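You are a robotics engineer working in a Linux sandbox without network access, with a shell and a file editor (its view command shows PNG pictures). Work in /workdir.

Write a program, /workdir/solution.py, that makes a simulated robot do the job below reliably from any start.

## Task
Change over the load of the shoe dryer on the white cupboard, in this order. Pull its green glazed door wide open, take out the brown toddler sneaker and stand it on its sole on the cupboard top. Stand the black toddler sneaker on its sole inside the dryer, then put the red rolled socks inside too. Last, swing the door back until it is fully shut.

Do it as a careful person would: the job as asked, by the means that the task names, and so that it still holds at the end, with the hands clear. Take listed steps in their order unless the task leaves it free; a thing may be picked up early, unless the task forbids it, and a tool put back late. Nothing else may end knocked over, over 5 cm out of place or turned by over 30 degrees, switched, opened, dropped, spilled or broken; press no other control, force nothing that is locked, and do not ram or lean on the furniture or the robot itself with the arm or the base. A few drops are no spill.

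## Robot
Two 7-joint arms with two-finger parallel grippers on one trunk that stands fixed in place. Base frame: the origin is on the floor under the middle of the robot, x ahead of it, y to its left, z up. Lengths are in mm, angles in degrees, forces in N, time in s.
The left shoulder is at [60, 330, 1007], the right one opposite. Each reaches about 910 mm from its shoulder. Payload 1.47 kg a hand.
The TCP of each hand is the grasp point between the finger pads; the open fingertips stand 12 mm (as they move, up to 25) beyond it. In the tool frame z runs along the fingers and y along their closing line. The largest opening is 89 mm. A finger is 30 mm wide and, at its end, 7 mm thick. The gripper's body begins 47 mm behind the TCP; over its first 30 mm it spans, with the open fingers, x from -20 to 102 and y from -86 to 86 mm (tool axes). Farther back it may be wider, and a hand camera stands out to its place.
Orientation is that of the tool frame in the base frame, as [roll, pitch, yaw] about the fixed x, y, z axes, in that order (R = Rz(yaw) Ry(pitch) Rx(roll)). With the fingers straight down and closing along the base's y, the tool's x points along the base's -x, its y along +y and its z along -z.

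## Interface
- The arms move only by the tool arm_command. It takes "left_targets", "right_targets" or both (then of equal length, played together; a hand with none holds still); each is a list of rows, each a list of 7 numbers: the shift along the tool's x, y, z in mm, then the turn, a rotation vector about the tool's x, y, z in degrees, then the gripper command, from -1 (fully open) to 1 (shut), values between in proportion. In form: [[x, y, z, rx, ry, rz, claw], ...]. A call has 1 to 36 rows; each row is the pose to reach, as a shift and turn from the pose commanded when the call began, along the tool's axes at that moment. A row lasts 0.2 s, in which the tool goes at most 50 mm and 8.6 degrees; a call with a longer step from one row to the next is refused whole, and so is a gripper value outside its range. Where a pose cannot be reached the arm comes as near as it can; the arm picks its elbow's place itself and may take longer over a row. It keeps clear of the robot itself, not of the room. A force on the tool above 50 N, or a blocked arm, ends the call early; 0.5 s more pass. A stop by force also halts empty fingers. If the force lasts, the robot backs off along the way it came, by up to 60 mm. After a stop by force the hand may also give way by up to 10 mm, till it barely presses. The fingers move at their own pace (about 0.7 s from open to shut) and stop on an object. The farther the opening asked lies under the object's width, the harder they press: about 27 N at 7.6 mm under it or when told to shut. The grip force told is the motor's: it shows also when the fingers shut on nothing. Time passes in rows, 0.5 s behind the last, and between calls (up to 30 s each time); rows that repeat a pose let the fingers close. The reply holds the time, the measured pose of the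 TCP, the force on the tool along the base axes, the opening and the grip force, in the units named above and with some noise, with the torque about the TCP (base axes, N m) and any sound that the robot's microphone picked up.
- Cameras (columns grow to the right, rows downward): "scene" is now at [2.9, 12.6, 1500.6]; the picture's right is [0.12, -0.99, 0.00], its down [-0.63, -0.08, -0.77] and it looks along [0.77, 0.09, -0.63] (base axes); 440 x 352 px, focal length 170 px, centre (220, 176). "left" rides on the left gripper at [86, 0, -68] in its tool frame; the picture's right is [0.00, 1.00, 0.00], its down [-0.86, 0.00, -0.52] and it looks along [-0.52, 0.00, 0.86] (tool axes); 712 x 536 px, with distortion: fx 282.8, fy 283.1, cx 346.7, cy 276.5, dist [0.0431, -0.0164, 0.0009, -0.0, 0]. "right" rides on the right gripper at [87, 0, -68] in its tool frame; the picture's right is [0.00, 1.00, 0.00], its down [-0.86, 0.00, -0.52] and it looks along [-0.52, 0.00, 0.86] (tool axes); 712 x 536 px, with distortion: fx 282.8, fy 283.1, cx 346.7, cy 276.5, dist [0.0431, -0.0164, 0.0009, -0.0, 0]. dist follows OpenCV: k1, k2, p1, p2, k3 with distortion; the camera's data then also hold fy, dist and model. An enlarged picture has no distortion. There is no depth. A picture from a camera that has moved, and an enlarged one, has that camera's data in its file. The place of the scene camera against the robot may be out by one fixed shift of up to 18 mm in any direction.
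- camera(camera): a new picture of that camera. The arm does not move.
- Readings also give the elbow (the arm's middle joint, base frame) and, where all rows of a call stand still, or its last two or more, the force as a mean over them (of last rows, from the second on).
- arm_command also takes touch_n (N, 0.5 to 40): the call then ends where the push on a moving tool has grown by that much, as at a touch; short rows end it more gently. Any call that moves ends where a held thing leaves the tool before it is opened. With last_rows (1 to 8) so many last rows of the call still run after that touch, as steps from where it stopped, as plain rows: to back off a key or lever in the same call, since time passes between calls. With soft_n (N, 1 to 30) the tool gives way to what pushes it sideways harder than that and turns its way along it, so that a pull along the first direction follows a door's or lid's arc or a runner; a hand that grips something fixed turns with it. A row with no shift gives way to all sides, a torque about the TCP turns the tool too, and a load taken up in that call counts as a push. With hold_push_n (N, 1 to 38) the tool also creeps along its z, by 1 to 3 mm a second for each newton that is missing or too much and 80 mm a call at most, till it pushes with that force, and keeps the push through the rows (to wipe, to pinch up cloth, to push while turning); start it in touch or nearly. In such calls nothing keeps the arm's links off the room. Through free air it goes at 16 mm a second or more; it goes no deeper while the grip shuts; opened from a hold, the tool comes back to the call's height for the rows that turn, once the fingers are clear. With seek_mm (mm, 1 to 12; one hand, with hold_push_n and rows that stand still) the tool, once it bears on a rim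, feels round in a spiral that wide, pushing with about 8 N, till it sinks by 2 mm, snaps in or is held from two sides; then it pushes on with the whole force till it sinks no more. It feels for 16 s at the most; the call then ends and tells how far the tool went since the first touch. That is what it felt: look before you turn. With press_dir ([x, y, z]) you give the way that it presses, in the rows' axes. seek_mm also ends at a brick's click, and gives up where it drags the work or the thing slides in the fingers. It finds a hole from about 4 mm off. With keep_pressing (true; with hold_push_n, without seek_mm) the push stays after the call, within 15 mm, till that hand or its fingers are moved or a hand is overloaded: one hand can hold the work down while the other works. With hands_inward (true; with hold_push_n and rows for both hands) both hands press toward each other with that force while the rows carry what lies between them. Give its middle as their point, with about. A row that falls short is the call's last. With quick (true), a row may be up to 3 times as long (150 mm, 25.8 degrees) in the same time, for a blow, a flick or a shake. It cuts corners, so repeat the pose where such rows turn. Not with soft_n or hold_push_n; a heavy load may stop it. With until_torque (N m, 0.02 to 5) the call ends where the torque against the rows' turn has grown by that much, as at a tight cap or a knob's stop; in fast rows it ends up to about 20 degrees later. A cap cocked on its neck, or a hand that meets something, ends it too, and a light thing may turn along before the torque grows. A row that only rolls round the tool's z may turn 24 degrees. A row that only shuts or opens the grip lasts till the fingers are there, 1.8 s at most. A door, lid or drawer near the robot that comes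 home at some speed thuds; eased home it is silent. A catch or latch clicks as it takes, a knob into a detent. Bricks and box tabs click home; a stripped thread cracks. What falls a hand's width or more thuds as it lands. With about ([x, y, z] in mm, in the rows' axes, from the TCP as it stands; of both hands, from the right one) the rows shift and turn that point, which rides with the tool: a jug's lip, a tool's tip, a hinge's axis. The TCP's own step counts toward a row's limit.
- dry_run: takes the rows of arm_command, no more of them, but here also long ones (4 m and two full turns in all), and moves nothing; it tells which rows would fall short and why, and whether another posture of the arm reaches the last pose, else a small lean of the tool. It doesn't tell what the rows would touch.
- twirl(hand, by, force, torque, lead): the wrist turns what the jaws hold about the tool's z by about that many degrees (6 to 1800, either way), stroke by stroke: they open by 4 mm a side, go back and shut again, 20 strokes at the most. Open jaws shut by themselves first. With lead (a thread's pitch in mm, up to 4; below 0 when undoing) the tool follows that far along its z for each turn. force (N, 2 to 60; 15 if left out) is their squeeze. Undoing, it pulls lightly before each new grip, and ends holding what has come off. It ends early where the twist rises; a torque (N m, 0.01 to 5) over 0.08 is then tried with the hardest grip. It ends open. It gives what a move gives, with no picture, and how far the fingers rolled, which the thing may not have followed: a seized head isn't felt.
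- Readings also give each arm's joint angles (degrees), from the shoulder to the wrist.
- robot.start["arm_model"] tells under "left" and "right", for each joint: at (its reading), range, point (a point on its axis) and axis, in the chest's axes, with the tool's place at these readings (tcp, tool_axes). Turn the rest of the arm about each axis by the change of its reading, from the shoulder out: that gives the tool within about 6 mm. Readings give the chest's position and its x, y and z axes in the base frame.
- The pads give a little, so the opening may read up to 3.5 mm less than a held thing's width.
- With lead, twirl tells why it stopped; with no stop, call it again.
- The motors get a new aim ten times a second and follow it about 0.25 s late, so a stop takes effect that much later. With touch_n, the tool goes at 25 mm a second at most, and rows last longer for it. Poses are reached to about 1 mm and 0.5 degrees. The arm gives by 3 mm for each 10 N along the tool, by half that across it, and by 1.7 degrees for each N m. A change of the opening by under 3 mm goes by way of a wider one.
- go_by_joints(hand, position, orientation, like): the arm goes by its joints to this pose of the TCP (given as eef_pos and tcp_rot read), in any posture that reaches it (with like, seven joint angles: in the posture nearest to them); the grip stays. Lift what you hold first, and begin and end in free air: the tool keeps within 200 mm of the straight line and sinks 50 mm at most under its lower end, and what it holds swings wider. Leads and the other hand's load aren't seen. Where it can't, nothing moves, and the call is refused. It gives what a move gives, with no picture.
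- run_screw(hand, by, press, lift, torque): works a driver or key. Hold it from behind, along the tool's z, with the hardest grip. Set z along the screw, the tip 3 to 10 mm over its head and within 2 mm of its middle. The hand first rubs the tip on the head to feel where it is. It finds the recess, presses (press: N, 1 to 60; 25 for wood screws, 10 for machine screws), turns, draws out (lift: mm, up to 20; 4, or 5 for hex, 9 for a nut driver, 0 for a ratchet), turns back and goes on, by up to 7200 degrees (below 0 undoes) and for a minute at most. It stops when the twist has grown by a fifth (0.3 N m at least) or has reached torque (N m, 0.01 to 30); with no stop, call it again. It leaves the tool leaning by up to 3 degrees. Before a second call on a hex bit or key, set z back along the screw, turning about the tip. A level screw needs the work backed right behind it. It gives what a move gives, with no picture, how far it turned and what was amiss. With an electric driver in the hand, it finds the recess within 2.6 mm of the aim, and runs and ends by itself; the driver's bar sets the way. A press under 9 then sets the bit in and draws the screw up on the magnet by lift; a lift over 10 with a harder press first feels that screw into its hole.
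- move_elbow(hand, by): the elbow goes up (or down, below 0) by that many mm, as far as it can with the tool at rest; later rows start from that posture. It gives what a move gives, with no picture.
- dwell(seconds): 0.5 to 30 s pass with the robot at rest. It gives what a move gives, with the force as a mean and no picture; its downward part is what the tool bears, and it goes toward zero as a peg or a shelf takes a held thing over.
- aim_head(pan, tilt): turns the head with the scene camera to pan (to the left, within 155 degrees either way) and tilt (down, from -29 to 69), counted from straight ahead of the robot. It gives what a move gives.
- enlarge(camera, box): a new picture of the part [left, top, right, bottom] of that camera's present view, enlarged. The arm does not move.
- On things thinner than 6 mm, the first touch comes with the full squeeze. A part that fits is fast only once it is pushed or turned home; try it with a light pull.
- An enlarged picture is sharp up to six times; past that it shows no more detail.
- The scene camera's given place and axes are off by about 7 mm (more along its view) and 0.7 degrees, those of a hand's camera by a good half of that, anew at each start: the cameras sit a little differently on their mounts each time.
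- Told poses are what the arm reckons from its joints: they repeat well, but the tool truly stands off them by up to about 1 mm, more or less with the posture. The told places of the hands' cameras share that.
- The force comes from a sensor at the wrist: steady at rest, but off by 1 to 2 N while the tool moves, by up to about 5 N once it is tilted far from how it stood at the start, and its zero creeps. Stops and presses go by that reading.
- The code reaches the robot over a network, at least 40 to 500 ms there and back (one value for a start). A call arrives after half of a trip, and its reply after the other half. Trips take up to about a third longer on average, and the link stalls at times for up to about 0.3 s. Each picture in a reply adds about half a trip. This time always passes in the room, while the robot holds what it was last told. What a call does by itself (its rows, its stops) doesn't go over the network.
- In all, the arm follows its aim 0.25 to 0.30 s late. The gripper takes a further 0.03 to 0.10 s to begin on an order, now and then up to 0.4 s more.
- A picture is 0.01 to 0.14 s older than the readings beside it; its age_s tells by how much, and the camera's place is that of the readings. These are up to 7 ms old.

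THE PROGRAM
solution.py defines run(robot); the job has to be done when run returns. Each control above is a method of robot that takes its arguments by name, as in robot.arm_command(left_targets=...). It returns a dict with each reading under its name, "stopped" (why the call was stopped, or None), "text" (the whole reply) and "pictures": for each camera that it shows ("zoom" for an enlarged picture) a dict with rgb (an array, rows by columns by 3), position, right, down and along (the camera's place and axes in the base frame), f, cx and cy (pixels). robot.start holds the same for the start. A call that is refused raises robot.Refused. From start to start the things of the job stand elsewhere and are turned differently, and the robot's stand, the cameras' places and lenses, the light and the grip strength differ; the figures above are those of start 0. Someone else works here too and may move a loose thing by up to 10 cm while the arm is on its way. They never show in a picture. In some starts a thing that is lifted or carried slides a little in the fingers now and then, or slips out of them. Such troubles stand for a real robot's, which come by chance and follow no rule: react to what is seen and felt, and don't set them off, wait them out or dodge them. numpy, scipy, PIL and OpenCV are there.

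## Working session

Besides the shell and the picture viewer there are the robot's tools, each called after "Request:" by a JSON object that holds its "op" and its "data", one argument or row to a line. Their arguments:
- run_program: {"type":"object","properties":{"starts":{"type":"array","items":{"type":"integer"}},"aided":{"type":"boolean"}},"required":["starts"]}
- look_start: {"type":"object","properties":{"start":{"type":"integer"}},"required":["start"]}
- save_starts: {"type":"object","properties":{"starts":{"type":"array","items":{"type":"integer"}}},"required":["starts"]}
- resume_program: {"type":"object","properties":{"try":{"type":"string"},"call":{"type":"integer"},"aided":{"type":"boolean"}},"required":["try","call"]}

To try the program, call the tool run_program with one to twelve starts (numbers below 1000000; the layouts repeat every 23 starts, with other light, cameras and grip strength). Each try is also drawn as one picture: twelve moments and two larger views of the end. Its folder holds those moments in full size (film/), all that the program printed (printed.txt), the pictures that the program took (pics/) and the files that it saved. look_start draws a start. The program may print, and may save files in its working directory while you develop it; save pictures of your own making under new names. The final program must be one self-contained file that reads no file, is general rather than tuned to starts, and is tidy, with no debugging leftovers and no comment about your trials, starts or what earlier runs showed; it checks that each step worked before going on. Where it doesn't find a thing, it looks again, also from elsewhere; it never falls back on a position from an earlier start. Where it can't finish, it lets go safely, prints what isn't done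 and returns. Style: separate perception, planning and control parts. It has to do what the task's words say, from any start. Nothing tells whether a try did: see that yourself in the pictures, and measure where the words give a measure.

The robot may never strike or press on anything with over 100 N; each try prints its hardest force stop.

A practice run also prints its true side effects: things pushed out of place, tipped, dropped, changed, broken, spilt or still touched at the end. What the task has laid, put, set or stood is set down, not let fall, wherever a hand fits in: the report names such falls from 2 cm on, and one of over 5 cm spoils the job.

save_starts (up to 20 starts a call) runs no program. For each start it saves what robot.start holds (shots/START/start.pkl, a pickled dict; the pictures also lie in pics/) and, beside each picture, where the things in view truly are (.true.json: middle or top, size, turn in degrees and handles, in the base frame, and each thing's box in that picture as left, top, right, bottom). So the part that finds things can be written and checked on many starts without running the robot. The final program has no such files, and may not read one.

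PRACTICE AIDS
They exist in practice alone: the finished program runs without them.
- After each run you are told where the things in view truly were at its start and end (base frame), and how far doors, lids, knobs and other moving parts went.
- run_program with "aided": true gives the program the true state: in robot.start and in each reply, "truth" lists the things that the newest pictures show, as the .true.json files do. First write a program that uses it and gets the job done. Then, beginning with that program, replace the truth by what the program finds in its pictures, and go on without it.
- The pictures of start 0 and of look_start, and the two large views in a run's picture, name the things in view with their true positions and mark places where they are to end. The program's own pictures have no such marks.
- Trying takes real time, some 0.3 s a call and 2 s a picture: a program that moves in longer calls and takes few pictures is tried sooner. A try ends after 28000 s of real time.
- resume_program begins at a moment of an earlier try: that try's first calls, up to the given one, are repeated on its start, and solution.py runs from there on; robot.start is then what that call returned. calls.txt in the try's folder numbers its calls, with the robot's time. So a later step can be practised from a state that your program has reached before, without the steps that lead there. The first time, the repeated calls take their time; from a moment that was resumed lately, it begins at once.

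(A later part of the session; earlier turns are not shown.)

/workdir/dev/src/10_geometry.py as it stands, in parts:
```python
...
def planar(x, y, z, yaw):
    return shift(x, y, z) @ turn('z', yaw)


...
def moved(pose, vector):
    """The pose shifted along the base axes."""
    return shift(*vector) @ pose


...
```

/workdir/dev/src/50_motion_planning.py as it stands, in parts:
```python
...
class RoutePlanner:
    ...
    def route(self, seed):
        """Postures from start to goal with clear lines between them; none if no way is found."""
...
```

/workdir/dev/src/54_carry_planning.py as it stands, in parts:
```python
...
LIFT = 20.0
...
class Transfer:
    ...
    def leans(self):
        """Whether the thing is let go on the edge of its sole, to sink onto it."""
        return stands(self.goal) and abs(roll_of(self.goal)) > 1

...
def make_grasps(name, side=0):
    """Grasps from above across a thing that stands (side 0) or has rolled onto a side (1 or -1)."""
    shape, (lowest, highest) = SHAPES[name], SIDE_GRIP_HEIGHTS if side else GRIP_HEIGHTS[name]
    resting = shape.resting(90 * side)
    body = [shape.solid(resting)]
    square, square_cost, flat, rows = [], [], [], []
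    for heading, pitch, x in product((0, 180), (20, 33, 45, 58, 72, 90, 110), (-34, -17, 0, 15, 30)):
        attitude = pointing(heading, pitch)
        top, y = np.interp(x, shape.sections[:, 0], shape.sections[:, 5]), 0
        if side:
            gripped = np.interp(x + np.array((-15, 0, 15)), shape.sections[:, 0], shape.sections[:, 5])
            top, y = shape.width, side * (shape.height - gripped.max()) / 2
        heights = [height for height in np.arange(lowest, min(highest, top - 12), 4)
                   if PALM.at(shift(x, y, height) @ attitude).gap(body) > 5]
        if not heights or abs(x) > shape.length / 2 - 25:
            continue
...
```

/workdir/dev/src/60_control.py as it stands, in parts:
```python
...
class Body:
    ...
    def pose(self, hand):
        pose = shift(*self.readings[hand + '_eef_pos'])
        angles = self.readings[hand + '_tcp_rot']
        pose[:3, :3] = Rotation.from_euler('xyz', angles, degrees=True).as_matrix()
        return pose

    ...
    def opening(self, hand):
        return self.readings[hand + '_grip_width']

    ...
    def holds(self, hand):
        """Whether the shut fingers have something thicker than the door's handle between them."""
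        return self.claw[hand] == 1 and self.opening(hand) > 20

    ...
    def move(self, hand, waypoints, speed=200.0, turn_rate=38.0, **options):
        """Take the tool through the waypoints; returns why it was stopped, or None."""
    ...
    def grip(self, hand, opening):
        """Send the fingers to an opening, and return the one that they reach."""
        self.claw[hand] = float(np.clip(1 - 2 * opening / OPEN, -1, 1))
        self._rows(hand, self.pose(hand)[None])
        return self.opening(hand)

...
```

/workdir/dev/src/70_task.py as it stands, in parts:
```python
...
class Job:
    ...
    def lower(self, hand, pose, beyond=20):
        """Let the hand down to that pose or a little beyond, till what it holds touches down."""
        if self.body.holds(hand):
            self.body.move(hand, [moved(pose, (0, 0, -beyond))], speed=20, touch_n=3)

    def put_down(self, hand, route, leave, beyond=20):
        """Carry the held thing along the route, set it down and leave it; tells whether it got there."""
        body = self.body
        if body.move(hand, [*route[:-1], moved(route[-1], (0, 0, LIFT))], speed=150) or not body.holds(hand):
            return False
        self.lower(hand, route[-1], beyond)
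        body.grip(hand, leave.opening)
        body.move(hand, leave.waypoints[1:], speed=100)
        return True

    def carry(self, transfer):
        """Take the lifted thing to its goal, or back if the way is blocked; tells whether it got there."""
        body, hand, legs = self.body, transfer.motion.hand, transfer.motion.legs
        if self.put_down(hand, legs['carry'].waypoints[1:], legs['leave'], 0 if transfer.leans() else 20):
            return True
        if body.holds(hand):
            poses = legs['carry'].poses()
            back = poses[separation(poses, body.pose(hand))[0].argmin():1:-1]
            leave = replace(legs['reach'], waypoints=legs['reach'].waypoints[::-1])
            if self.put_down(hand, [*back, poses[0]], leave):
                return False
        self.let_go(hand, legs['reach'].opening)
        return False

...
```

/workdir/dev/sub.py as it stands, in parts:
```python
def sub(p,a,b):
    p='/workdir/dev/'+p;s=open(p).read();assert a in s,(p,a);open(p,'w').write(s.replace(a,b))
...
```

```bash
cd /workdir && cat dev/src/10_geometry.py dev/src/30_room.py dev/src/44_things.py
```

```text
"""Change over the load of a shoe dryer with two arms.

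Parts: geometry, models of robot and room, perception, planning, control, and the job.
Lengths are in mm, angles in degrees, forces in N; poses are 4 x 4 matrices in the base frame.
"""
from collections import Counter
from dataclasses import dataclass, field, replace
from functools import cache, partial
from itertools import islice, product

import cv2
import numpy as np
from scipy.ndimage import map_coordinates
from scipy.optimize import least_squares, minimize
from scipy.spatial.transform import Rotation


class Failure(Exception):
    """A step could not be done."""


# ======================================================================================
# Geometry
# ======================================================================================

def turn(axis, degrees):
    """Rotation about 'x', 'y' or 'z'; an array of angles gives an array of poses."""
    angle = np.radians(np.asarray(degrees, float))
    i, j = {'x': (1, 2), 'y': (2, 0), 'z': (0, 1)}[axis]
    pose = np.tile(np.eye(4), angle.shape + (1, 1))
    pose[..., i, i] = pose[..., j, j] = np.cos(angle)
    pose[..., j, i] = np.sin(angle)
    pose[..., i, j] = -pose[..., j, i]
    return pose


def shift(x=0.0, y=0.0, z=0.0):
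    vector = np.stack(np.broadcast_arrays(x, y, z), -1)
    pose = np.tile(np.eye(4), vector.shape[:-1] + (1, 1))
    pose[..., :3, 3] = vector
    return pose


def planar(x, y, z, yaw):
    return shift(x, y, z) @ turn('z', yaw)


def pointing(heading, pitch):
    """Tool attitude with the fingers along heading, pitched down, and the camera on top."""
    return turn('z', heading) @ turn('y', 90.0 + np.asarray(pitch)) @ turn('z', 180.0)


def invert(pose):
    out = np.array(pose)
    out[..., :3, :3] = np.swapaxes(pose[..., :3, :3], -1, -2)
    out[..., :3, 3] = -np.einsum('...ij,...j->...i', out[..., :3, :3], pose[..., :3, 3])
    return out


def transform(pose, points):
    """Points (..., n, 3) given in the frame of pose (..., 4, 4), in the outer frame."""
    points = np.asarray(points, float)
    if points.ndim == 1:
        return pose[..., :3, :3] @ points + pose[..., :3, 3]
    return points @ np.swapaxes(pose[..., :3, :3], -1, -2) + pose[..., None, :3, 3]


def moved(pose, vector):
    """The pose shifted along the base axes."""
    return shift(*vector) @ pose


def yaw_of(pose):
    return np.degrees(np.arctan2(pose[..., 1, 0], pose[..., 0, 0]))


def roll_of(pose):
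    return np.degrees(np.arctan2(pose[..., 2, 1], pose[..., 2, 2]))


def wrap(degrees):
    return (degrees + 180.0) % 360.0 - 180.0


def rotation_vector(matrix):
    return Rotation.from_matrix(matrix[..., :3, :3]).as_rotvec(degrees=True)


def small_motion(vector):
    """Pose from a shift and a rotation vector."""
    pose = shift(*vector[:3])
    pose[:3, :3] = Rotation.from_rotvec(vector[3:], degrees=True).as_matrix()
    return pose


def separation(a, b):
    """Distance and angle between two poses."""
    between = invert(a) @ b
    return (np.linalg.norm(between[..., :3, 3], axis=-1),
            np.linalg.norm(rotation_vector(between), axis=-1))


def blend(a, b, share):
    between = invert(a) @ b
    return a @ small_motion(share * np.r_[between[:3, 3], rotation_vector(between)])


def subdivide(waypoints, step=20.0, angle=6.0):
    """Poses along the straight lines between the waypoints."""
    poses = [waypoints[0]]
    for a, b in zip(waypoints, waypoints[1:]):
        far, turned = separation(a, b)
        count = int(np.ceil(max(far / step, turned / angle)))
        poses += [blend(a, b, (i + 1) / count) for i in range(count)]
    return np.array(poses)


@dataclass
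class Balls:
    """Spheres that stand in for a body: centres (..., n, 3) and radii (n)."""
    centres: np.ndarray
    radii: np.ndarray

    def at(self, pose):
        return Balls(transform(pose, self.centres), self.radii)

    def gap(self, solids, most=90.0):
        """Least distance to any of the solids, up to most."""
        centres = self.centres.reshape(-1, *self.centres.shape[-2:])
        middle = centres.mean(1)
        reach = (np.linalg.norm(centres - middle[:, None], axis=-1) + self.radii).max(1)
        gaps = np.full(len(centres), most)
        for solid in solids:
            near = solid.distance(middle) - reach < gaps
            gaps[near] = np.minimum(gaps[near], (solid.distance(centres[near]) - self.radii).min(1))
        return gaps.reshape(self.centres.shape[:-2])

    def gap_to_balls(self, other):
        apart = self.centres[..., :, None, :] - other.centres[..., None, :, :]
        reach = self.radii[:, None] + other.radii
        return (np.sqrt((apart ** 2).sum(-1)) - reach).min((-1, -2))


@dataclass
class Box:
    """The block from low to high in the frame of pose."""
    pose: np.ndarray
    low: tuple
    high: tuple

    def distance(self, points):
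        local = (points - self.pose[:3, 3]) @ self.pose[:3, :3]
        x, y, z = np.moveaxis(np.maximum(self.low - local, local - self.high), -1, 0)
        outside = np.sqrt(np.maximum(x, 0) ** 2 + np.maximum(y, 0) ** 2 + np.maximum(z, 0) ** 2)
        return outside + np.minimum(np.maximum(np.maximum(x, y), z), 0)

    def entry(self, origin, rays):
        """At what multiple of each ray from the origin the block begins; endless if it is missed."""
        start = transform(invert(self.pose), origin)
        local = rays @ self.pose[:3, :3] + 1e-12
        a, b = (self.low - start) / local, (self.high - start) / local
        enter, leave = np.minimum(a, b).max(-1), np.maximum(a, b).min(-1)
        return np.where((enter < leave) & (enter > 0), enter, np.inf)


@dataclass
class Hull:
    """The convex body inside the planes (normal, offset) in the frame of pose."""
    pose: np.ndarray
    planes: np.ndarray

    def distance(self, points):
        local = (points - self.pose[:3, 3]) @ self.pose[:3, :3]
        return (local @ self.planes[:, :3].T + self.planes[:, 3]).max(-1)


# ======================================================================================
# Model of the room
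# ======================================================================================
# The dryer's frame lies on the floor under the hinge, x into the dryer and y to its left.
# The cupboard's frame lies on the floor under its top's front right corner, with like axes.

TOP = 800.0
RACK = 836.0
CEILING = 1084.0
DRYER_WIDTH, DRYER_DEPTH, DRYER_TOP = 400.0, 388.0, 1155.0
WALL = 16.0
DOOR_THICKNESS, DOOR_BOTTOM, DOOR_TOP = 18.0, 812.0, 1097.0
WINDOW = (-341.0, -35.0), (859.0, 1056.0)
HANDLE = np.array([-40.0, -370.0, 955.0])
CUPBOARD_DEPTH, CUPBOARD_WIDTH, CUPBOARD_DOORS = 455.0, 1300.0, 22.0
# How far a sneaker that lies on its side has rolled, and how high its middle then is.
SIDE_ROLL, SIDE_HEIGHT = 96.0, 24.0


class Shape:
    """A thing as cross-sections along its length x, standing on z = 0.

    A section is (x, right, left, shoulder, crown, top): it is as wide as right to left up to
    the height of its shoulder, and narrows from there to crown times that at its top.
    """

    def __init__(self, sections):
        self.sections = np.array(sections, float)
        self.length = np.ptp(self.sections[:, 0])
        self.width = np.ptp(self.sections[:, 1:3])
        self.height = self.sections[:, 5].max()
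        x, right, left, shoulder, crown, top = self.sections.T
        middle, half = (left + right) / 2, (left - right) / 2 * crown
        outline = [(right, 0 * x), (right, shoulder), (middle - half, top),
                   (middle + half, top), (left, shoulder), (left, 0 * x)]
        self.points = np.vstack([np.c_[x, y, z] for y, z in outline])
        self.balls = Balls(self.points, np.zeros(len(self.points)))
        normals = np.array([(x, y, z) for x, y, z in product((-2, -1, 0, 1, 2), repeat=3)
                            if np.gcd.reduce((x, y, z)) == 1 and (z >= 0 or x == y == 0)
                            and abs(x) + abs(y) + abs(z) < 4], float)
        normals /= np.linalg.norm(normals, axis=1, keepdims=True)
        self.planes = np.c_[normals, -(self.points @ normals.T).max(0)]

    def solid(self, pose):
        return Hull(pose, self.planes)

    def resting(self, roll):
        """The thing's pose over its place when it has rolled about its length by that angle."""
        return shift(z=SIDE_HEIGHT if roll else self.height / 2) @ turn('x', roll) @ shift(z=-self.height / 2)

    def place(self, pose):
        """The level pose on the surface under a resting thing's middle."""
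        return pose @ invert(self.resting(0 if stands(pose) else roll_of(pose)))


def stands(pose):
    return abs(roll_of(pose)) < 45


def middle_of(pose):
    return transform(pose, (0, 0, 32))


BROWN, BLACK, SOCKS = 'brown sneaker', 'black sneaker', 'red socks'
SHAPES = {
    BROWN: Shape([(-67, -10, 10, 20, .8, 62), (-55, -21, 21, 20, .7, 64), (-10, -26, 26, 15, .5, 66),
                  (15, -29, 29, 15, .4, 54), (40, -29, 29, 15, .5, 40), (58, -22, 22, 15, .6, 32),
                  (67, -9, 9, 15, .6, 24)]),
    BLACK: Shape([(-71, -10, 10, 20, .8, 58), (-58, -22, 22, 20, .7, 61), (-8, -28, 28, 15, .5, 70),
                  (17, -31, 31, 15, .4, 57), (42, -31, 31, 15, .5, 40), (61, -24, 24, 15, .6, 31),
                  (71, -10, 10, 15, .6, 22)]),
    SOCKS: Shape([(-43, -32, 32, 42, .5, 59), (43, -32, 32, 42, .5, 59)]),
}


@dataclass
class Room:
    """What is known of the furniture, the loose things' poses by name, and grasps that failed."""
    dryer: np.ndarray
    cupboard: np.ndarray
    door_angle: float = 0.0
    things: dict = field(default_factory=dict)
    failed: Counter = field(default_factory=Counter)

    def door(self, angle=None):
        return self.dryer @ turn('z', -np.asarray(self.door_angle if angle is None else angle))

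    def door_solids(self, angle=None):
        """The door's leaf and its handle."""
        pose = self.door(angle)
        return [Box(pose, (0, -DRYER_WIDTH, DOOR_BOTTOM), (DOOR_THICKNESS, 0, DOOR_TOP)),
                Box(pose, HANDLE - (7, 7, 75), HANDLE + (40, 7, 75))]

    def surfaces(self):
        """What things stand on: the cupboard, and the dryer's base with the rack."""
        return [Box(self.cupboard, (-CUPBOARD_DOORS, 0, 0), (CUPBOARD_DEPTH, CUPBOARD_WIDTH, TOP)),
                Box(self.dryer, (DOOR_THICKNESS, -DRYER_WIDTH, TOP), (DRYER_DEPTH, 0, RACK))]

    def casing(self):
        """The dryer's sides, roof, front panel and back."""
        front, right = DOOR_THICKNESS, -DRYER_WIDTH
        return [Box(self.dryer, (front, right, TOP), (DRYER_DEPTH, right + WALL, DRYER_TOP)),
                Box(self.dryer, (front, -WALL, TOP), (DRYER_DEPTH, 0, DRYER_TOP)),
                Box(self.dryer, (front, right, CEILING), (DRYER_DEPTH, 0, DRYER_TOP)),
                Box(self.dryer, (0, right, DOOR_TOP), (front, 0, DRYER_TOP)),
                Box(self.dryer, (330, right, TOP), (DRYER_DEPTH, 0, DRYER_TOP))]

    def walls(self):
        """The dryer's casing, controls and cord, the things on its left, and the room's walls."""
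        right = -DRYER_WIDTH
        return self.casing() + [
            Box(self.dryer, (-10, right, DOOR_TOP), (0, 0, DRYER_TOP)),
            Box(self.dryer, (335, right - 90, TOP), (DRYER_DEPTH + 60, right, TOP + 40)),
            Box(self.dryer, (10, 40, TOP), (440, 700, 1040)),
            Box(self.cupboard, (-1500, -900, 0), (900, -520, 2500)), self.back_wall()]

    def back_wall(self):
        return Box(self.cupboard, (CUPBOARD_DEPTH - 50, -600, 0), (900, 2000, 2500))

    def blinds(self):
        """What hides things from a camera."""
        return self.casing() + self.door_solids()

    def thing_solids(self):
        return [SHAPES[name].solid(pose) for name, pose in self.things.items()]

    def obstacles(self):
        return self.walls() + self.door_solids() + self.thing_solids()

    def solids(self):
        return self.surfaces() + self.obstacles()

    def shelf_space(self):
        """Where loose things may stand on the cupboard beside the dryer."""
        side = transform(invert(self.cupboard) @ self.dryer, (0, -DRYER_WIDTH, 0))[1]
        return Box(self.cupboard, (-CUPBOARD_DOORS, 0, TOP), (CUPBOARD_DEPTH, side, TOP + 75))

    def with_thing(self, name, pose):
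        return replace(self, things={**self.things, name: pose})

    def without(self, name):
        return replace(self, things={key: pose for key, pose in self.things.items() if key != name})

    def level_at(self, point):
        """The height of the rack or of the free cupboard top under the point, or None."""
        depth, side, _ = transform(invert(self.dryer), point)
        x, y, _ = transform(invert(self.cupboard), point)
        if -DRYER_WIDTH < side < 0 and depth > DOOR_THICKNESS:
            return RACK if depth < DRYER_DEPTH else None
        return TOP if side < 0 and -CUPBOARD_DOORS < x < CUPBOARD_DEPTH and y > 0 else None

    def in_dryer(self, pose):
        x, y, _ = transform(invert(self.dryer), pose[:3, 3])
        return bool(0 < x < DRYER_DEPTH and -DRYER_WIDTH < y < 0)


# ======================================================================================
# Perception: the loose things
# ======================================================================================

IN_VIEW, PARTLY_IN_VIEW = 0.7, 0.5
AGREES, AGREES_WELL = 0.45, 0.55
ROLLS = {BROWN: (0, SIDE_ROLL, -SIDE_ROLL), BLACK: (0, SIDE_ROLL, -SIDE_ROLL), SOCKS: (0,)}


def shoe_rings(sections):
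    """Rings of points from rows (x, right, left, foot, shoulder, top right, top left, top)."""
    x, right, left, foot, shoulder, top_right, top_left, top = np.array(sections, float).T
    outline = [(right, foot), (right, shoulder), (top_right, top), (top_left, top),
               (left, shoulder), (left, foot)]
    return np.stack([np.c_[x, y, z] for y, z in outline], 1)


def roll_rings(length, width, height, middle):
    angles = np.linspace(0, 2 * np.pi, 12, endpoint=False)
    return np.array([np.c_[0 * angles + x, width / 2 * np.cos(angles), middle + height / 2 * np.sin(angles)]
                     for x in (-length / 2, length / 2)])


# The coloured part of each thing, without the margins that planning adds.
OUTLINES = {
    BROWN: shoe_rings([(-65, -9, 10, 1, 20, -6, 7, 57), (-57, -18, 20, 1, 20, -14, 14, 55),
                       (-29, -21, 21, 1, 17, -15, 18, 52), (-7, -22, 21, 1, 12, -9, 7, 61),
                       (11, -27, 27, 1, 11, -6, 5, 47), (38, -28, 30, 2, 13, -10, 10, 32),
                       (56, -18, 24, 3, 14, -8, 11, 28), (65, -4, 9, 3, 14, -4, 5, 21)]),
    BLACK: shoe_rings([(-65, -9, 5, 14, 21, -8, 7, 60), (-55, -19, 14, 16, 21, -15, 14, 53),
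                       (-28, -21, 18, 16, 22, -16, 17, 50), (-9, -22, 19, 15, 20, -9, 13, 59),
                       (15, -27, 24, 13, 22, -8, 7, 47), (39, -26, 29, 13, 20, -13, 12, 34),
                       (57, -18, 24, 15, 19, -11, 11, 27), (66, -7, 11, 17, 23, -5, 6, 25)]),
    SOCKS: roll_rings(82, 56, 51, 29),
}


def ramp(values, middle, width):
    return np.clip((values - middle) / width, -1, 1)


def closed(channel, size, form=cv2.MORPH_ELLIPSE):
    """The channel without the dark parts that are narrower than size."""
    return cv2.morphologyEx(channel, cv2.MORPH_CLOSE,
                            cv2.getStructuringElement(form, (int(size) // 2 * 2 + 1,) * 2))


def colour_evidence(picture, name, scale):
    """For each pixel, from -1 to 1, whether it shows the thing; scale is in pixels per mm.

    It is 0 where the pixel shows one of the other things, which may stand in front.
    """
    red, yellow = (cv2.GaussianBlur(channel, (0, 0), 1.0) for channel in (picture.red, picture.yellow))
    socks = ramp(red - yellow, 0.38, 0.12)
    brown = np.minimum(ramp(red + yellow, 0.24, 0.1), -socks)
    light = closed(picture.light, 18 * scale)
    around = closed(light, 100 * scale, cv2.MORPH_RECT)
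    black = np.minimum(ramp(around - light, 0.7, 0.3), ramp(-red - yellow, -0.35, 0.1))
    evidence = {SOCKS: socks, BROWN: brown, BLACK: black}
    own = evidence.pop(name)
    return np.where(np.maximum(*evidence.values()) > 0, np.maximum(own, 0), own)


def rim_evidence(picture, scale, usable):
    """A field whose sum over a patch tells how sharply the picture brightens across its rim."""
    light = cv2.GaussianBlur(closed(picture.light, 10 * scale), (0, 0), max(1.5 * scale, 1.0))
    slopes = [np.tanh(slope * scale / 0.15) * usable for slope in np.gradient(light)]
    return 20 * scale * sum(np.gradient(slope, axis=axis) for axis, slope in enumerate(slopes))


class Sighting:
    """What one picture tells about one thing that is about at the given point."""

    def __init__(self, picture, room, name, near):
        self.picture, self.name, self.rings = picture, name, OUTLINES[name]
        origin = picture.eye[:3, 3]
        depth = max((near - origin) @ picture.eye[:3, 2], 80.0)
        self.scale = picture.focal[0] / depth
        coarse = np.stack(np.meshgrid(*(np.arange(1.5, size, 4) for size in picture.size)), -1)
        rays = picture.rays(coarse)
        backdrop = replace(room.back_wall(), low=(CUPBOARD_DEPTH - 50, -50, TOP))
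        casing, door, surface = (np.min([solid.entry(origin, rays) for solid in solids], 0) for solids
                                 in (room.casing(), room.door_solids(), room.surfaces() + [backdrop]))
        floor = np.minimum((RACK + 20 - origin[2]) / np.minimum(rays[..., 2], -1e-3), depth - 40)
        visible = picture.clear & ~self._fine(np.minimum(casing, door) < floor)
        cluttered = self._fine(np.minimum(casing, surface) >= door)
        evidence = colour_evidence(picture, name, self.scale)
        self.evidence = np.float32(np.where(cluttered, np.minimum(evidence, 0), evidence) * visible)
        self.field = self.evidence
        if name == BLACK:
            self.field = np.float32(self.field + rim_evidence(picture, self.scale, visible & ~cluttered))

    def _fine(self, mask):
        grown = cv2.dilate(np.uint8(mask), np.ones((3, 3), np.uint8))
        return cv2.resize(grown, tuple(self.picture.size.tolist()), interpolation=cv2.INTER_NEAREST) > 0

    def silhouette(self, pose, margin=0):
        """The mask of the thing's coloured part, and the part of the picture that it lies in."""
        pixels = self.picture.pixels(transform(pose, self.rings))
        low = np.clip(pixels.min((0, 1)) - margin, 0, self.picture.size - 2).astype(int)
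        high = np.clip(pixels.max((0, 1)) + margin + 2, low + 1, self.picture.size).astype(int)
        mask = np.zeros((high - low)[::-1], np.uint8)
        corners = np.int32((pixels - low) * 8)
        for i in range(len(corners) - 1):
            cv2.fillConvexPoly(mask, cv2.convexHull(corners[i:i + 2].reshape(-1, 2)), 1, shift=3)
        return mask, np.s_[low[1]:high[1], low[0]:high[0]]

    def score(self, pose):
        """The evidence inside the silhouette, as an area in square mm."""
        mask, part = self.silhouette(pose)
        return float(np.vdot(self.field[part], mask)) / self.scale ** 2

    def judge(self, pose):
        """The share of the thing that is in view, and how well that part agrees, up to 1."""
        margin = int(15 * self.scale) + 1
        mask, part = self.silhouette(pose, margin)
        outline = self.picture.pixels(transform(pose, self.rings.reshape(-1, 3)))
        whole = cv2.contourArea(cv2.convexHull(np.float32(outline)))
        band = cv2.dilate(mask, np.ones((2 * margin + 1,) * 2, np.uint8)) - mask
        evidence = self.evidence[part]
        told = (mask * (evidence != 0)).sum()
        if self.name == BLACK and told:
            # Its shadow is dark too, but not as dark as the sneaker itself.
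            light = self.picture.light[part]
            band *= light < np.percentile(light[mask * evidence != 0], 70) + 0.15
        wrong = (mask * (evidence < 0)).sum() + (band * (evidence > 0)).sum()
        return told / whole, 1 - wrong / max(told, 1)

    def bears_out(self, pose):
        in_view, agreement = self.judge(pose)
        return in_view > PARTLY_IN_VIEW and agreement > AGREES_WELL

    def seeds(self, room):
        """Rough places of the thing, from the largest patches of its colour."""
        patches = cv2.morphologyEx(np.uint8(self.evidence > 0), cv2.MORPH_OPEN,
                                   np.ones((int(10 * self.scale) + 1,) * 2, np.uint8))
        _, _, stats, middles = cv2.connectedComponentsWithStats(patches)
        origin, places = self.picture.eye[:3, 3], []
        for i in np.argsort(-stats[1:, cv2.CC_STAT_AREA])[:6] + 1:
            ray = self.picture.rays(middles[i])
            for level in (TOP, RACK):
                place = origin + ray * (level + 35 - origin[2]) / min(ray[2], -1e-3)
                if room.level_at(place) == level and stats[i, cv2.CC_STAT_AREA] > 500 * self.scale ** 2:
                    places.append(shift(*place[:2], level))
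        return places


def nudged(pose, moves):
    """The pose after level shifts and turns about the thing's middle."""
    level = planar(*middle_of(pose), yaw_of(pose))
    return level @ moves @ invert(level) @ pose


def climb(score, pose, steps):
    """The best score near the given pose and where it is, by ever shorter shifts and turns."""
    best = score(pose)
    for step in steps:
        moves = planar(*(step * np.array([(1, 0, 0, 0), (0, 1, 0, 0), (0, 0, 0, 1.5)]) * [[[1]], [[-1]]])
                       .reshape(-1, 4).T)
        for _ in range(8):
            better, there = best_fit((score(near), near) for near in nudged(pose, moves))
            if better <= best:
                break
            best, pose = better, there
    return best, pose


def best_fit(fits):
    return max(fits, key=lambda fit: fit[0], default=(0, None))


def refine(score, pose):
    """The best score near the given pose and where it is, either way round."""
    return best_fit(climb(score, start, (8, 4, 2, 1)) for start in nudged(pose, turn('z', (0, 180))))


def search_thing(picture, room, name):
    """The pose of the thing, wherever the picture shows it on the cupboard or the rack, or None."""
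    origin, along = picture.eye[:3, 3], picture.eye[:3, 2]
    middle = origin + along * np.clip((origin[2] - TOP) / max(-along[2], 0.1), 200, 500)
    shape, found = SHAPES[name], []
    for seed, roll in product(Sighting(picture, room, name, middle).seeds(room), ROLLS[name]):
        sighting = Sighting(picture, room, name, middle_of(seed))
        rough = [climb(sighting.score, seed @ turn('z', yaw) @ shape.resting(roll), (12, 6))
                 for yaw in range(0, 360, 45)]
        for _, pose in sorted(rough, key=lambda fit: -fit[0])[:3]:
            score, pose = refine(sighting.score, pose)
            if (sighting.bears_out(pose) and room.level_at(middle_of(pose)) == seed[2, 3]
                    and shape.balls.at(pose).gap(room.casing()) > -8):
                found.append((score, pose))
    return best_fit(found)[1]


def observe(picture, room, name):
    """The room with the thing where the picture shows it, and whether the picture does show it.

    A thing that is gone from its place and is not seen elsewhere drops out of the room.
    """
    known = room.things.get(name)
    if known is not None:
        sighting = Sighting(picture, room, name, middle_of(known))
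        in_view, agreement = sighting.judge(known)
        if in_view < PARTLY_IN_VIEW or (in_view < IN_VIEW and agreement > 0):
            return room, False
        _, pose = climb(sighting.score, known, (4, 2, 1))
        if max(separation(known, pose)) < 10 and sighting.judge(pose)[1] > AGREES:
            return room.with_thing(name, pose), True
    pose = search_thing(picture, room, name)
    return (room.without(name), False) if pose is None else (room.with_thing(name, pose), True)


def find_stance(pictures, room, name):
    """The sneaker's pose, on its sole or on a side, that pictures from several sides agree on, or None."""
    shape, known = SHAPES[name], room.things[name]
    sightings = [Sighting(picture, room, name, middle_of(known)) for picture in pictures]

    def score(pose):
        return sum(sighting.score(pose) for sighting in sightings)

    _, pose = best_fit(refine(score, shape.place(known) @ turn('z', yaw) @ shape.resting(roll))
                       for roll, yaw in product(ROLLS[name], (0, -25, 25)))
    return pose if any(sighting.bears_out(pose) for sighting in sightings) else None
```

```bash
cd /workdir/dev && cat > e8.py <<'EOF'
from sub import *
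sub('src/70_task.py','''    def put_down(self, hand, route, leave, beyond=20):
        """Carry the held thing along the route, set it down and leave it; tells whether it got there."""
        body = self.body
        if body.move(hand, [*route[:-1], moved(route[-1], (0, 0, LIFT))], speed=150) or not body.holds(hand):
            return False
        self.lower(hand, route[-1], beyond)
        body.grip(hand, leave.opening)
''','''    def ease_off(self, hand, leave):
        """Open and draw back by thirds, so that a leaning sneaker slides off the finger under it."""
        body, step = self.body, (leave.waypoints[1] - leave.waypoints[0])[:3, 3] / 3
        for _ in range(3):
            body.grip(hand, min(body.opening(hand) + 12, leave.opening))
            body.move(hand, [moved(body.pose(hand), step)], speed=40)

    def put_down(self, hand, route, leave, leaning=False):
        """Carry the held thing along the route, set it down and leave it; tells whether it got there."""
        body = self.body
        if body.move(hand, [*route[:-1], moved(route[-1], (0, 0, LIFT))], speed=150) or not body.holds(hand):
            return False
        self.lower(hand, route[-1])
        if leaning:
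            self.ease_off(hand, leave)
        body.grip(hand, leave.opening)
''')
sub('src/70_task.py',"legs['leave'], 0 if transfer.leans() else 20)","legs['leave'], transfer.leans())")
sub('src/54_carry_planning.py',"""    for heading, pitch, x in product((0, 180), (20, 33, 45, 58, 72, 90, 110), (-34, -17, 0, 15, 30)):
""","""    places = (-17, 0, 15, 30) if side else (-34, -17, 0, 15, 30)
    for heading, pitch, x in product((0, 180), (20, 33, 45, 58, 72, 90, 110), places):
""")
sub('src/44_things.py',"""    for step in steps:
        moves = planar(*(step * np.array([(1, 0, 0, 0), (0, 1, 0, 0), (0, 0, 0, 1.5)]) * [[[1]], [[-1]]])
                       .reshape(-1, 4).T)
        for _ in range(8):
""","""    ways = np.array([(1, 0, 0, 0), (0, 1, 0, 0), (0, 0, 0, 1.5)])
    for step in steps:
        moves = planar(*(step * np.vstack([ways, -ways])).T)
        for _ in range(8):
""")
EOF
python3 e8.py && cat spy.py tip.py && cat src/52_door_planning.py src/58_view_planning.py
```

```text
# ---- development only: log calls, save pictures, compare with the truth
import pickle,time
np.set_printoptions(precision=1,suppress=True,linewidth=170)
_log=open('log.txt','w',buffering=1)
def L(*a): print(*a,file=_log)
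def B(*a): print(*a);L(*a)
_st={'n':0,'truth':None,'last':None}
def _err(a,b):
    e=invert(b)@a;return np.r_[e[:2,3],yaw_of(e)]
def _true(name):
    return next((t for t in _st['truth'] or [] if NAMES.get(t['name'])==name),None)
_call=Body._call
def call(self,control,**a):
    r=_call(self,control,**a);R=self.readings
    if 'pan' in a: return r
    h=a.get('hand') or ('left' if 'left_targets' in a else 'right')
    extra=[l for l in R['text'].split('\n') if not l.startswith(('left_','right_','clock','chest','head','left joints','right joints'))]
    L(R['clock'],h[0],'J' if 'hand' in a else len(a.get(h+'_targets',[])),R[h+'_eef_pos'],'F',R[h+'_force'],'w',R[h+'_grip_width'],R[h+'_finger_force'],*[e[:110] for e in extra])
    _st['truth']=R.get('truth')
    if R[h+'_finger_force']>10:
        for t in R.get('truth') or []:
            if t['name'] in NAMES and np.linalg.norm(np.array(t['centre'])-R[h+'_eef_pos'])<75: L('      T',t['name'][-14:],t['centre'],t['yaw'],'tilt',t['tilt'],t['foot_top_z'],'in hand',transform(invert(self.pose(h)),t['centre']))
    if r and 'as much as was asked' not in r: B('  STOP',R['clock'],r[:90])
    return r
Body._call=call
def picture(self,camera,box=None):
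    r=self.robot.enlarge(camera=camera,box=box) if box else self.robot.camera(camera=camera)
    p,=r['pictures'].values();_st['truth']=r.get('truth');f=sys._getframe(1);tag=[]
    while f and len(tag)<3:
        if f.f_code.co_name not in('look','<genexpr>','<lambda>','g'): tag.append(f.f_code.co_name)
        f=f.f_back
    job=_st['job']
    pickle.dump({**p,'cam':camera,'state':{k:v for k,v in self.readings.items() if k not in('pictures','text','truth')},'truth':r.get('truth'),'mounts':job.survey.mounts,
       'room':job.room and dict(dryer=job.room.dryer,cupboard=job.room.cupboard,door_angle=job.room.door_angle,things=dict(job.room.things)),'transfer':_st['last']},open(f"shot{_st['n']:02d}.pkl",'wb'))
    L('   SHOT',_st['n'],camera,'<'.join(tag));_st['n']+=1
    return Picture(camera,p,self.opening(camera) if camera in HANDS else OPEN)
Body.picture=picture
import sys
def _wrap(name,after):
    f=getattr(Job,name)
    def g(self,*a,**k):
        _st['job']=self;r=f(self,*a,**k);after(self,r,*a,**k);return r
    setattr(Job,name,g)
def a_fit(j,r,p,body,*a):
    T=_st['truth'] or [];e=''
    if body=='dryer' and any(t['name']=='shoe dryer door' for t in T): e=_err(j.room.dryer,truth_dryer(T)[0])
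    for t in T:
        if body=='cupboard' and 'cupboard top' in t['name']: e=_err(j.room.cupboard,planar(*t['top'][:2],0,t['yaw']+90)@shift(-230,-650,0))
    (L if r and (isinstance(e,str) or p.camera=='scene' or np.abs(e).max()<5) else B)('  fit',body,p.camera,r,e)
_wrap('fit',a_fit)
_observe=observe
def observe(p,room,name):
    new,shown=_observe(p,room,name);t=_true(name)
    if name in room.things and name not in new.things: B('  GONE',name,'shot',_st['n']-1)
    if shown:
        e='';Q=new.things[name]
        if t:
            e=_err(Q,truth_things([t])[name])
            if name==SOCKS: e=_err(Q@turn('z',180*(abs(e[2])>90)),truth_things([t])[name]);e[2]=(e[2]+90)%180-90
        far=separation(room.things[name],Q) if name in room.things else (0,0)
        bad=(t and (np.abs(e/(8,8,8)).max()>1 or (t['tilt']>15 and name!=SOCKS)) and stands(Q)) or max(far)>15
        (B if bad else L)('  seen',name,'shot',_st['n']-1,'err',e,'tilt',t and t['tilt'],'changed',np.array(far),'roll %.0f'%roll_of(Q),'judge %.2f %.2f'%Sighting(p,new,name,middle_of(Q)).judge(Q))
    return new,shown
_fda=find_door_angle
def find_door_angle(p,room):
    a=_fda(p,room);t=[t['now'] for t in _st['truth'] or [] if t['name']=='shoe dryer door']
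    (B if a is None or abs(a-room.door_angle)>3 else L)('  door',p.camera,'seen',a,'expected %.1f'%room.door_angle,'true',t,'shot',_st['n']-1);return a
_co=Job.carry_out
def carry_out(self,T):
    m=T.motion;z=m.hold[:3,2];_st['last']=dict(name=T.name,hold=m.hold,hand=m.hand,goal=T.goal)
    B('PLAN t%.0f'%self.body.readings['clock'],T.name[:5],m.hand[0],'c%.0f x%.0f h%.0f p%.0f'%(T.cost,*m.hold[[0,2],3],np.degrees(np.arctan2(-z[2],z[0]))),'sk%.0f'%separation(invert(T.start)@m.legs['reach'].waypoints[-1],m.hold)[1],'in' if self.room.in_dryer(T.goal) else 'top')
    if not stands(T.start): B('   lying',roll_of(T.start),'->',roll_of(T.goal),T.goal[2,3])
    _co(self,T)
Job.carry_out=carry_out
_init=Job.__init__
def init(self,robot): _init(self,robot);_st['job']=self
Job.__init__=init
_hop=Body.hop
def hop(self,hand,j):
    r=_hop(self,hand,j);e=self.joints(hand)-j
    if np.abs(e).max()>10: (B if np.abs(e).max()>20 else L)('  astray',j,e)
    return r
Body.hop=hop
def a_ex(j,r,name):
    if name not in j.room.things: return B('  examined: not there',name,_st['n']-1)
    Q=j.room.things[name];t=_true(name);B('  examined',name[:5],'roll %.0f yaw %.0f'%(roll_of(Q),yaw_of(Q)),transform(Q,(0,0,SHAPES[name].height/2)),'true',t and (t['tilt'],t['yaw'],t['centre']),'shot',_st['n']-1)
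_wrap('examine',a_ex)
# development only: knocks the first sneaker transfers over on purpose, to practise the recovery
_cr=Job.carry;_tipped=set()
def carry(self,T):
    lay=layout_of(self.body.robot.start);h=T.motion.hand
    if T.name in _tipped or T.name==SOCKS or not stands(T.start): return _cr(self,T)
    _tipped.add(T.name);b=self.body;s=1 if (lay+(T.name==BLACK))%2 else -1;way=T.motion.legs['carry'].waypoints
    if T.name==BROWN and lay%4<2: b.move(h,[*way[1:-1],moved(way[-1],(0,0,50))],speed=150)
    else: b.move(h,[moved(b.pose(h),(0,0,30))])
    g=b.pose(h)
    if abs(b.joints(h)[6])>65: s=-np.sign(b.joints(h)[6])*ARMS[h].side
    b.move(h,[g@turn('z',s*a) for a in(50,100)],touch_n=15)
    b.move(h,[moved(b.pose(h),(0,0,-30))],touch_n=4)
    b.grip(h,OPEN);B('  tipped',T.name,s)
    self.let_go(h);return False
Job.carry=carry


# ======================================================================================
# Planning: the door
# ======================================================================================

AJAR, WIDE_OPEN = 35.0, 104.0
HANDLE_OPENING, EDGE_OPENING, EDGE_PLAY = 50.0, 70.0, 5.0


def backed_off(pose, distance):
    return pose @ shift(z=-distance)


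def door_arc(room, hold, start, end):
    return list(room.door(np.linspace(start, end, int(abs(end - start) / 2.5) + 2)) @ hold)


def door_legs(room, hold, start, end, openings):
    """Reach a hold on the door, take it from the angle start to end, and leave it."""
    arc = door_arc(room, hold, start, end)
    fixed = room.surfaces() + room.walls() + room.thing_solids()
    riding = [replace(solid, pose=invert(arc[0]) @ solid.pose) for solid in room.door_solids(start)]
    wide, narrow = openings
    return {'reach': Leg([backed_off(arc[0], 70), arc[0]], wide, fixed + room.door_solids(start)),
            'swing': Leg(arc, narrow, fixed, riding),
            'leave': Leg([arc[-1], backed_off(arc[-1], 70)], wide, fixed + room.door_solids(end))}


def door_motion(room, hand, hold, start, end, openings):
    """The Motion for one hold on the door, or None."""
    legs = door_legs(room, hold, start, end, openings)
    swing = legs['swing']
    for leg in legs.values():
        poses = leg.poses()
        if (hand_balls(leg.opening).at(poses).gap(swing.solids).min() < 15
                or PALM.at(poses).gap(leg.solids).min() < 12):
            return None
    leaf_gap = min(hand_balls(opening).gap(swing.riding[:1], 18.0) for opening in openings)
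    motion = leaf_gap > 3 and fit_posture(hand, legs, PARKED)
    return motion and replace(motion, hold=hold, cost=motion.cost - leaf_gap / 4)


def cheapest(motions):
    return min((motion for motion in motions if motion), key=lambda m: m.cost, default=None)


def plan_handle(room, start, end):
    """Move the door by its handle."""
    attitudes = ((15, 0), (30, 0), (35, 180), (45, 180))
    holds = [backed_off(shift(*HANDLE) @ pointing(heading, pitch) @ turn('z', roll), 6)
             for heading, (pitch, roll) in product((-15, 0, 15, 30), attitudes)]
    return cheapest(door_motion(room, hand, hold, start, end, (HANDLE_OPENING, 12.0))
                    for hand, hold in product(HANDS, holds))


def plan_edge(room, start, end):
    """Move the door with the fingers astride its top edge."""
    holds = [shift(DOOR_THICKNESS / 2, -radius, DOOR_TOP - 8) @ pointing(heading, pitch)
             for radius, (heading, pitch) in product(
                 (200, 250, 300), ((90, 60), (90, 90), (90, 120), (-90, 60), (-90, 90)))]
    openings = EDGE_OPENING, DOOR_THICKNESS + 2 * EDGE_PLAY
    return cheapest(door_motion(room, hand, hold, start, end, openings)
                    for hand, hold in product(HANDS, holds))


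# ======================================================================================
# Planning: views
# ======================================================================================

SIGHT_BELOW_FINGERS = 16.0


def plan_view(room, target, directions, distances, hands=HANDS):
    """A Motion that sets a hand's camera at a distance from the target, with a free sight of it.

    directions are (heading, pitch) of the line of sight, the most wanted first.
    """
    solids, blinds = room.solids(), room.blinds()
    motions = []
    for rank, ((heading, pitch), distance) in enumerate(product(directions, distances)):
        eye = target - pointing(heading, pitch)[:3, 2] * distance
        tool = (shift(*eye) @ pointing(heading, pitch - SIGHT_BELOW_FINGERS)
                @ shift(*-CAMERA_MOUNT[:3, 3]))
        sight = Balls(np.linspace(eye, target, 20)[:-2], np.zeros(18))
        if sight.gap(blinds) < 25 or hand_balls(OPEN).at(tool).gap(solids) < 35:
            continue
        for hand in hands:
            motion = fit_posture(hand, {'view': Leg([tool, tool], OPEN, solids)}, PARKED)
            if motion:
                motions.append(replace(motion, cost=motion.cost + rank))
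    return cheapest(motions)


def plan_front_view(room, turned=0.0):
    """A view of the whole shut door."""
    heading = yaw_of(room.dryer) + turned
    return plan_view(room, transform(room.dryer, (-30, -DRYER_WIDTH / 2, HANDLE[2])),
                     [(heading + side, pitch) for pitch in (30, 40) for side in (0, 20, 35)],
                     (280, 330, 230), HANDS[:1])


def plan_top_view(room, turned=0.0):
    """A view of the cupboard top beside the dryer."""
    heading = yaw_of(room.dryer) + turned
    return plan_view(room, transform(room.dryer, (130, -540, TOP)),
                     [(heading + side, pitch) for pitch in (62, 50) for side in (10, -10, 30)],
                     (370, 440), HANDS[:1])


def plan_rack_view(room, turned=0.0):
    """A view into the dryer."""
    heading = yaw_of(room.dryer) + turned
    return plan_view(room, transform(room.dryer, (110, -210, RACK)),
                     [(heading + side, pitch) for pitch in (48, 38) for side in (0, 20, -20)],
                     (280, 350))


def plan_close_view(room, turned, target):
    """A view of one thing: from high above it, or if turned, from that side."""
    heading = yaw_of(room.dryer)
    directions = (product(heading + turned * np.array((2.0, 1.4, 0.8)), (50, 35)) if turned
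                  else product((heading, heading + 25), (80, 60, 42)))
    return plan_view(room, target, list(directions), (230, 300))
```

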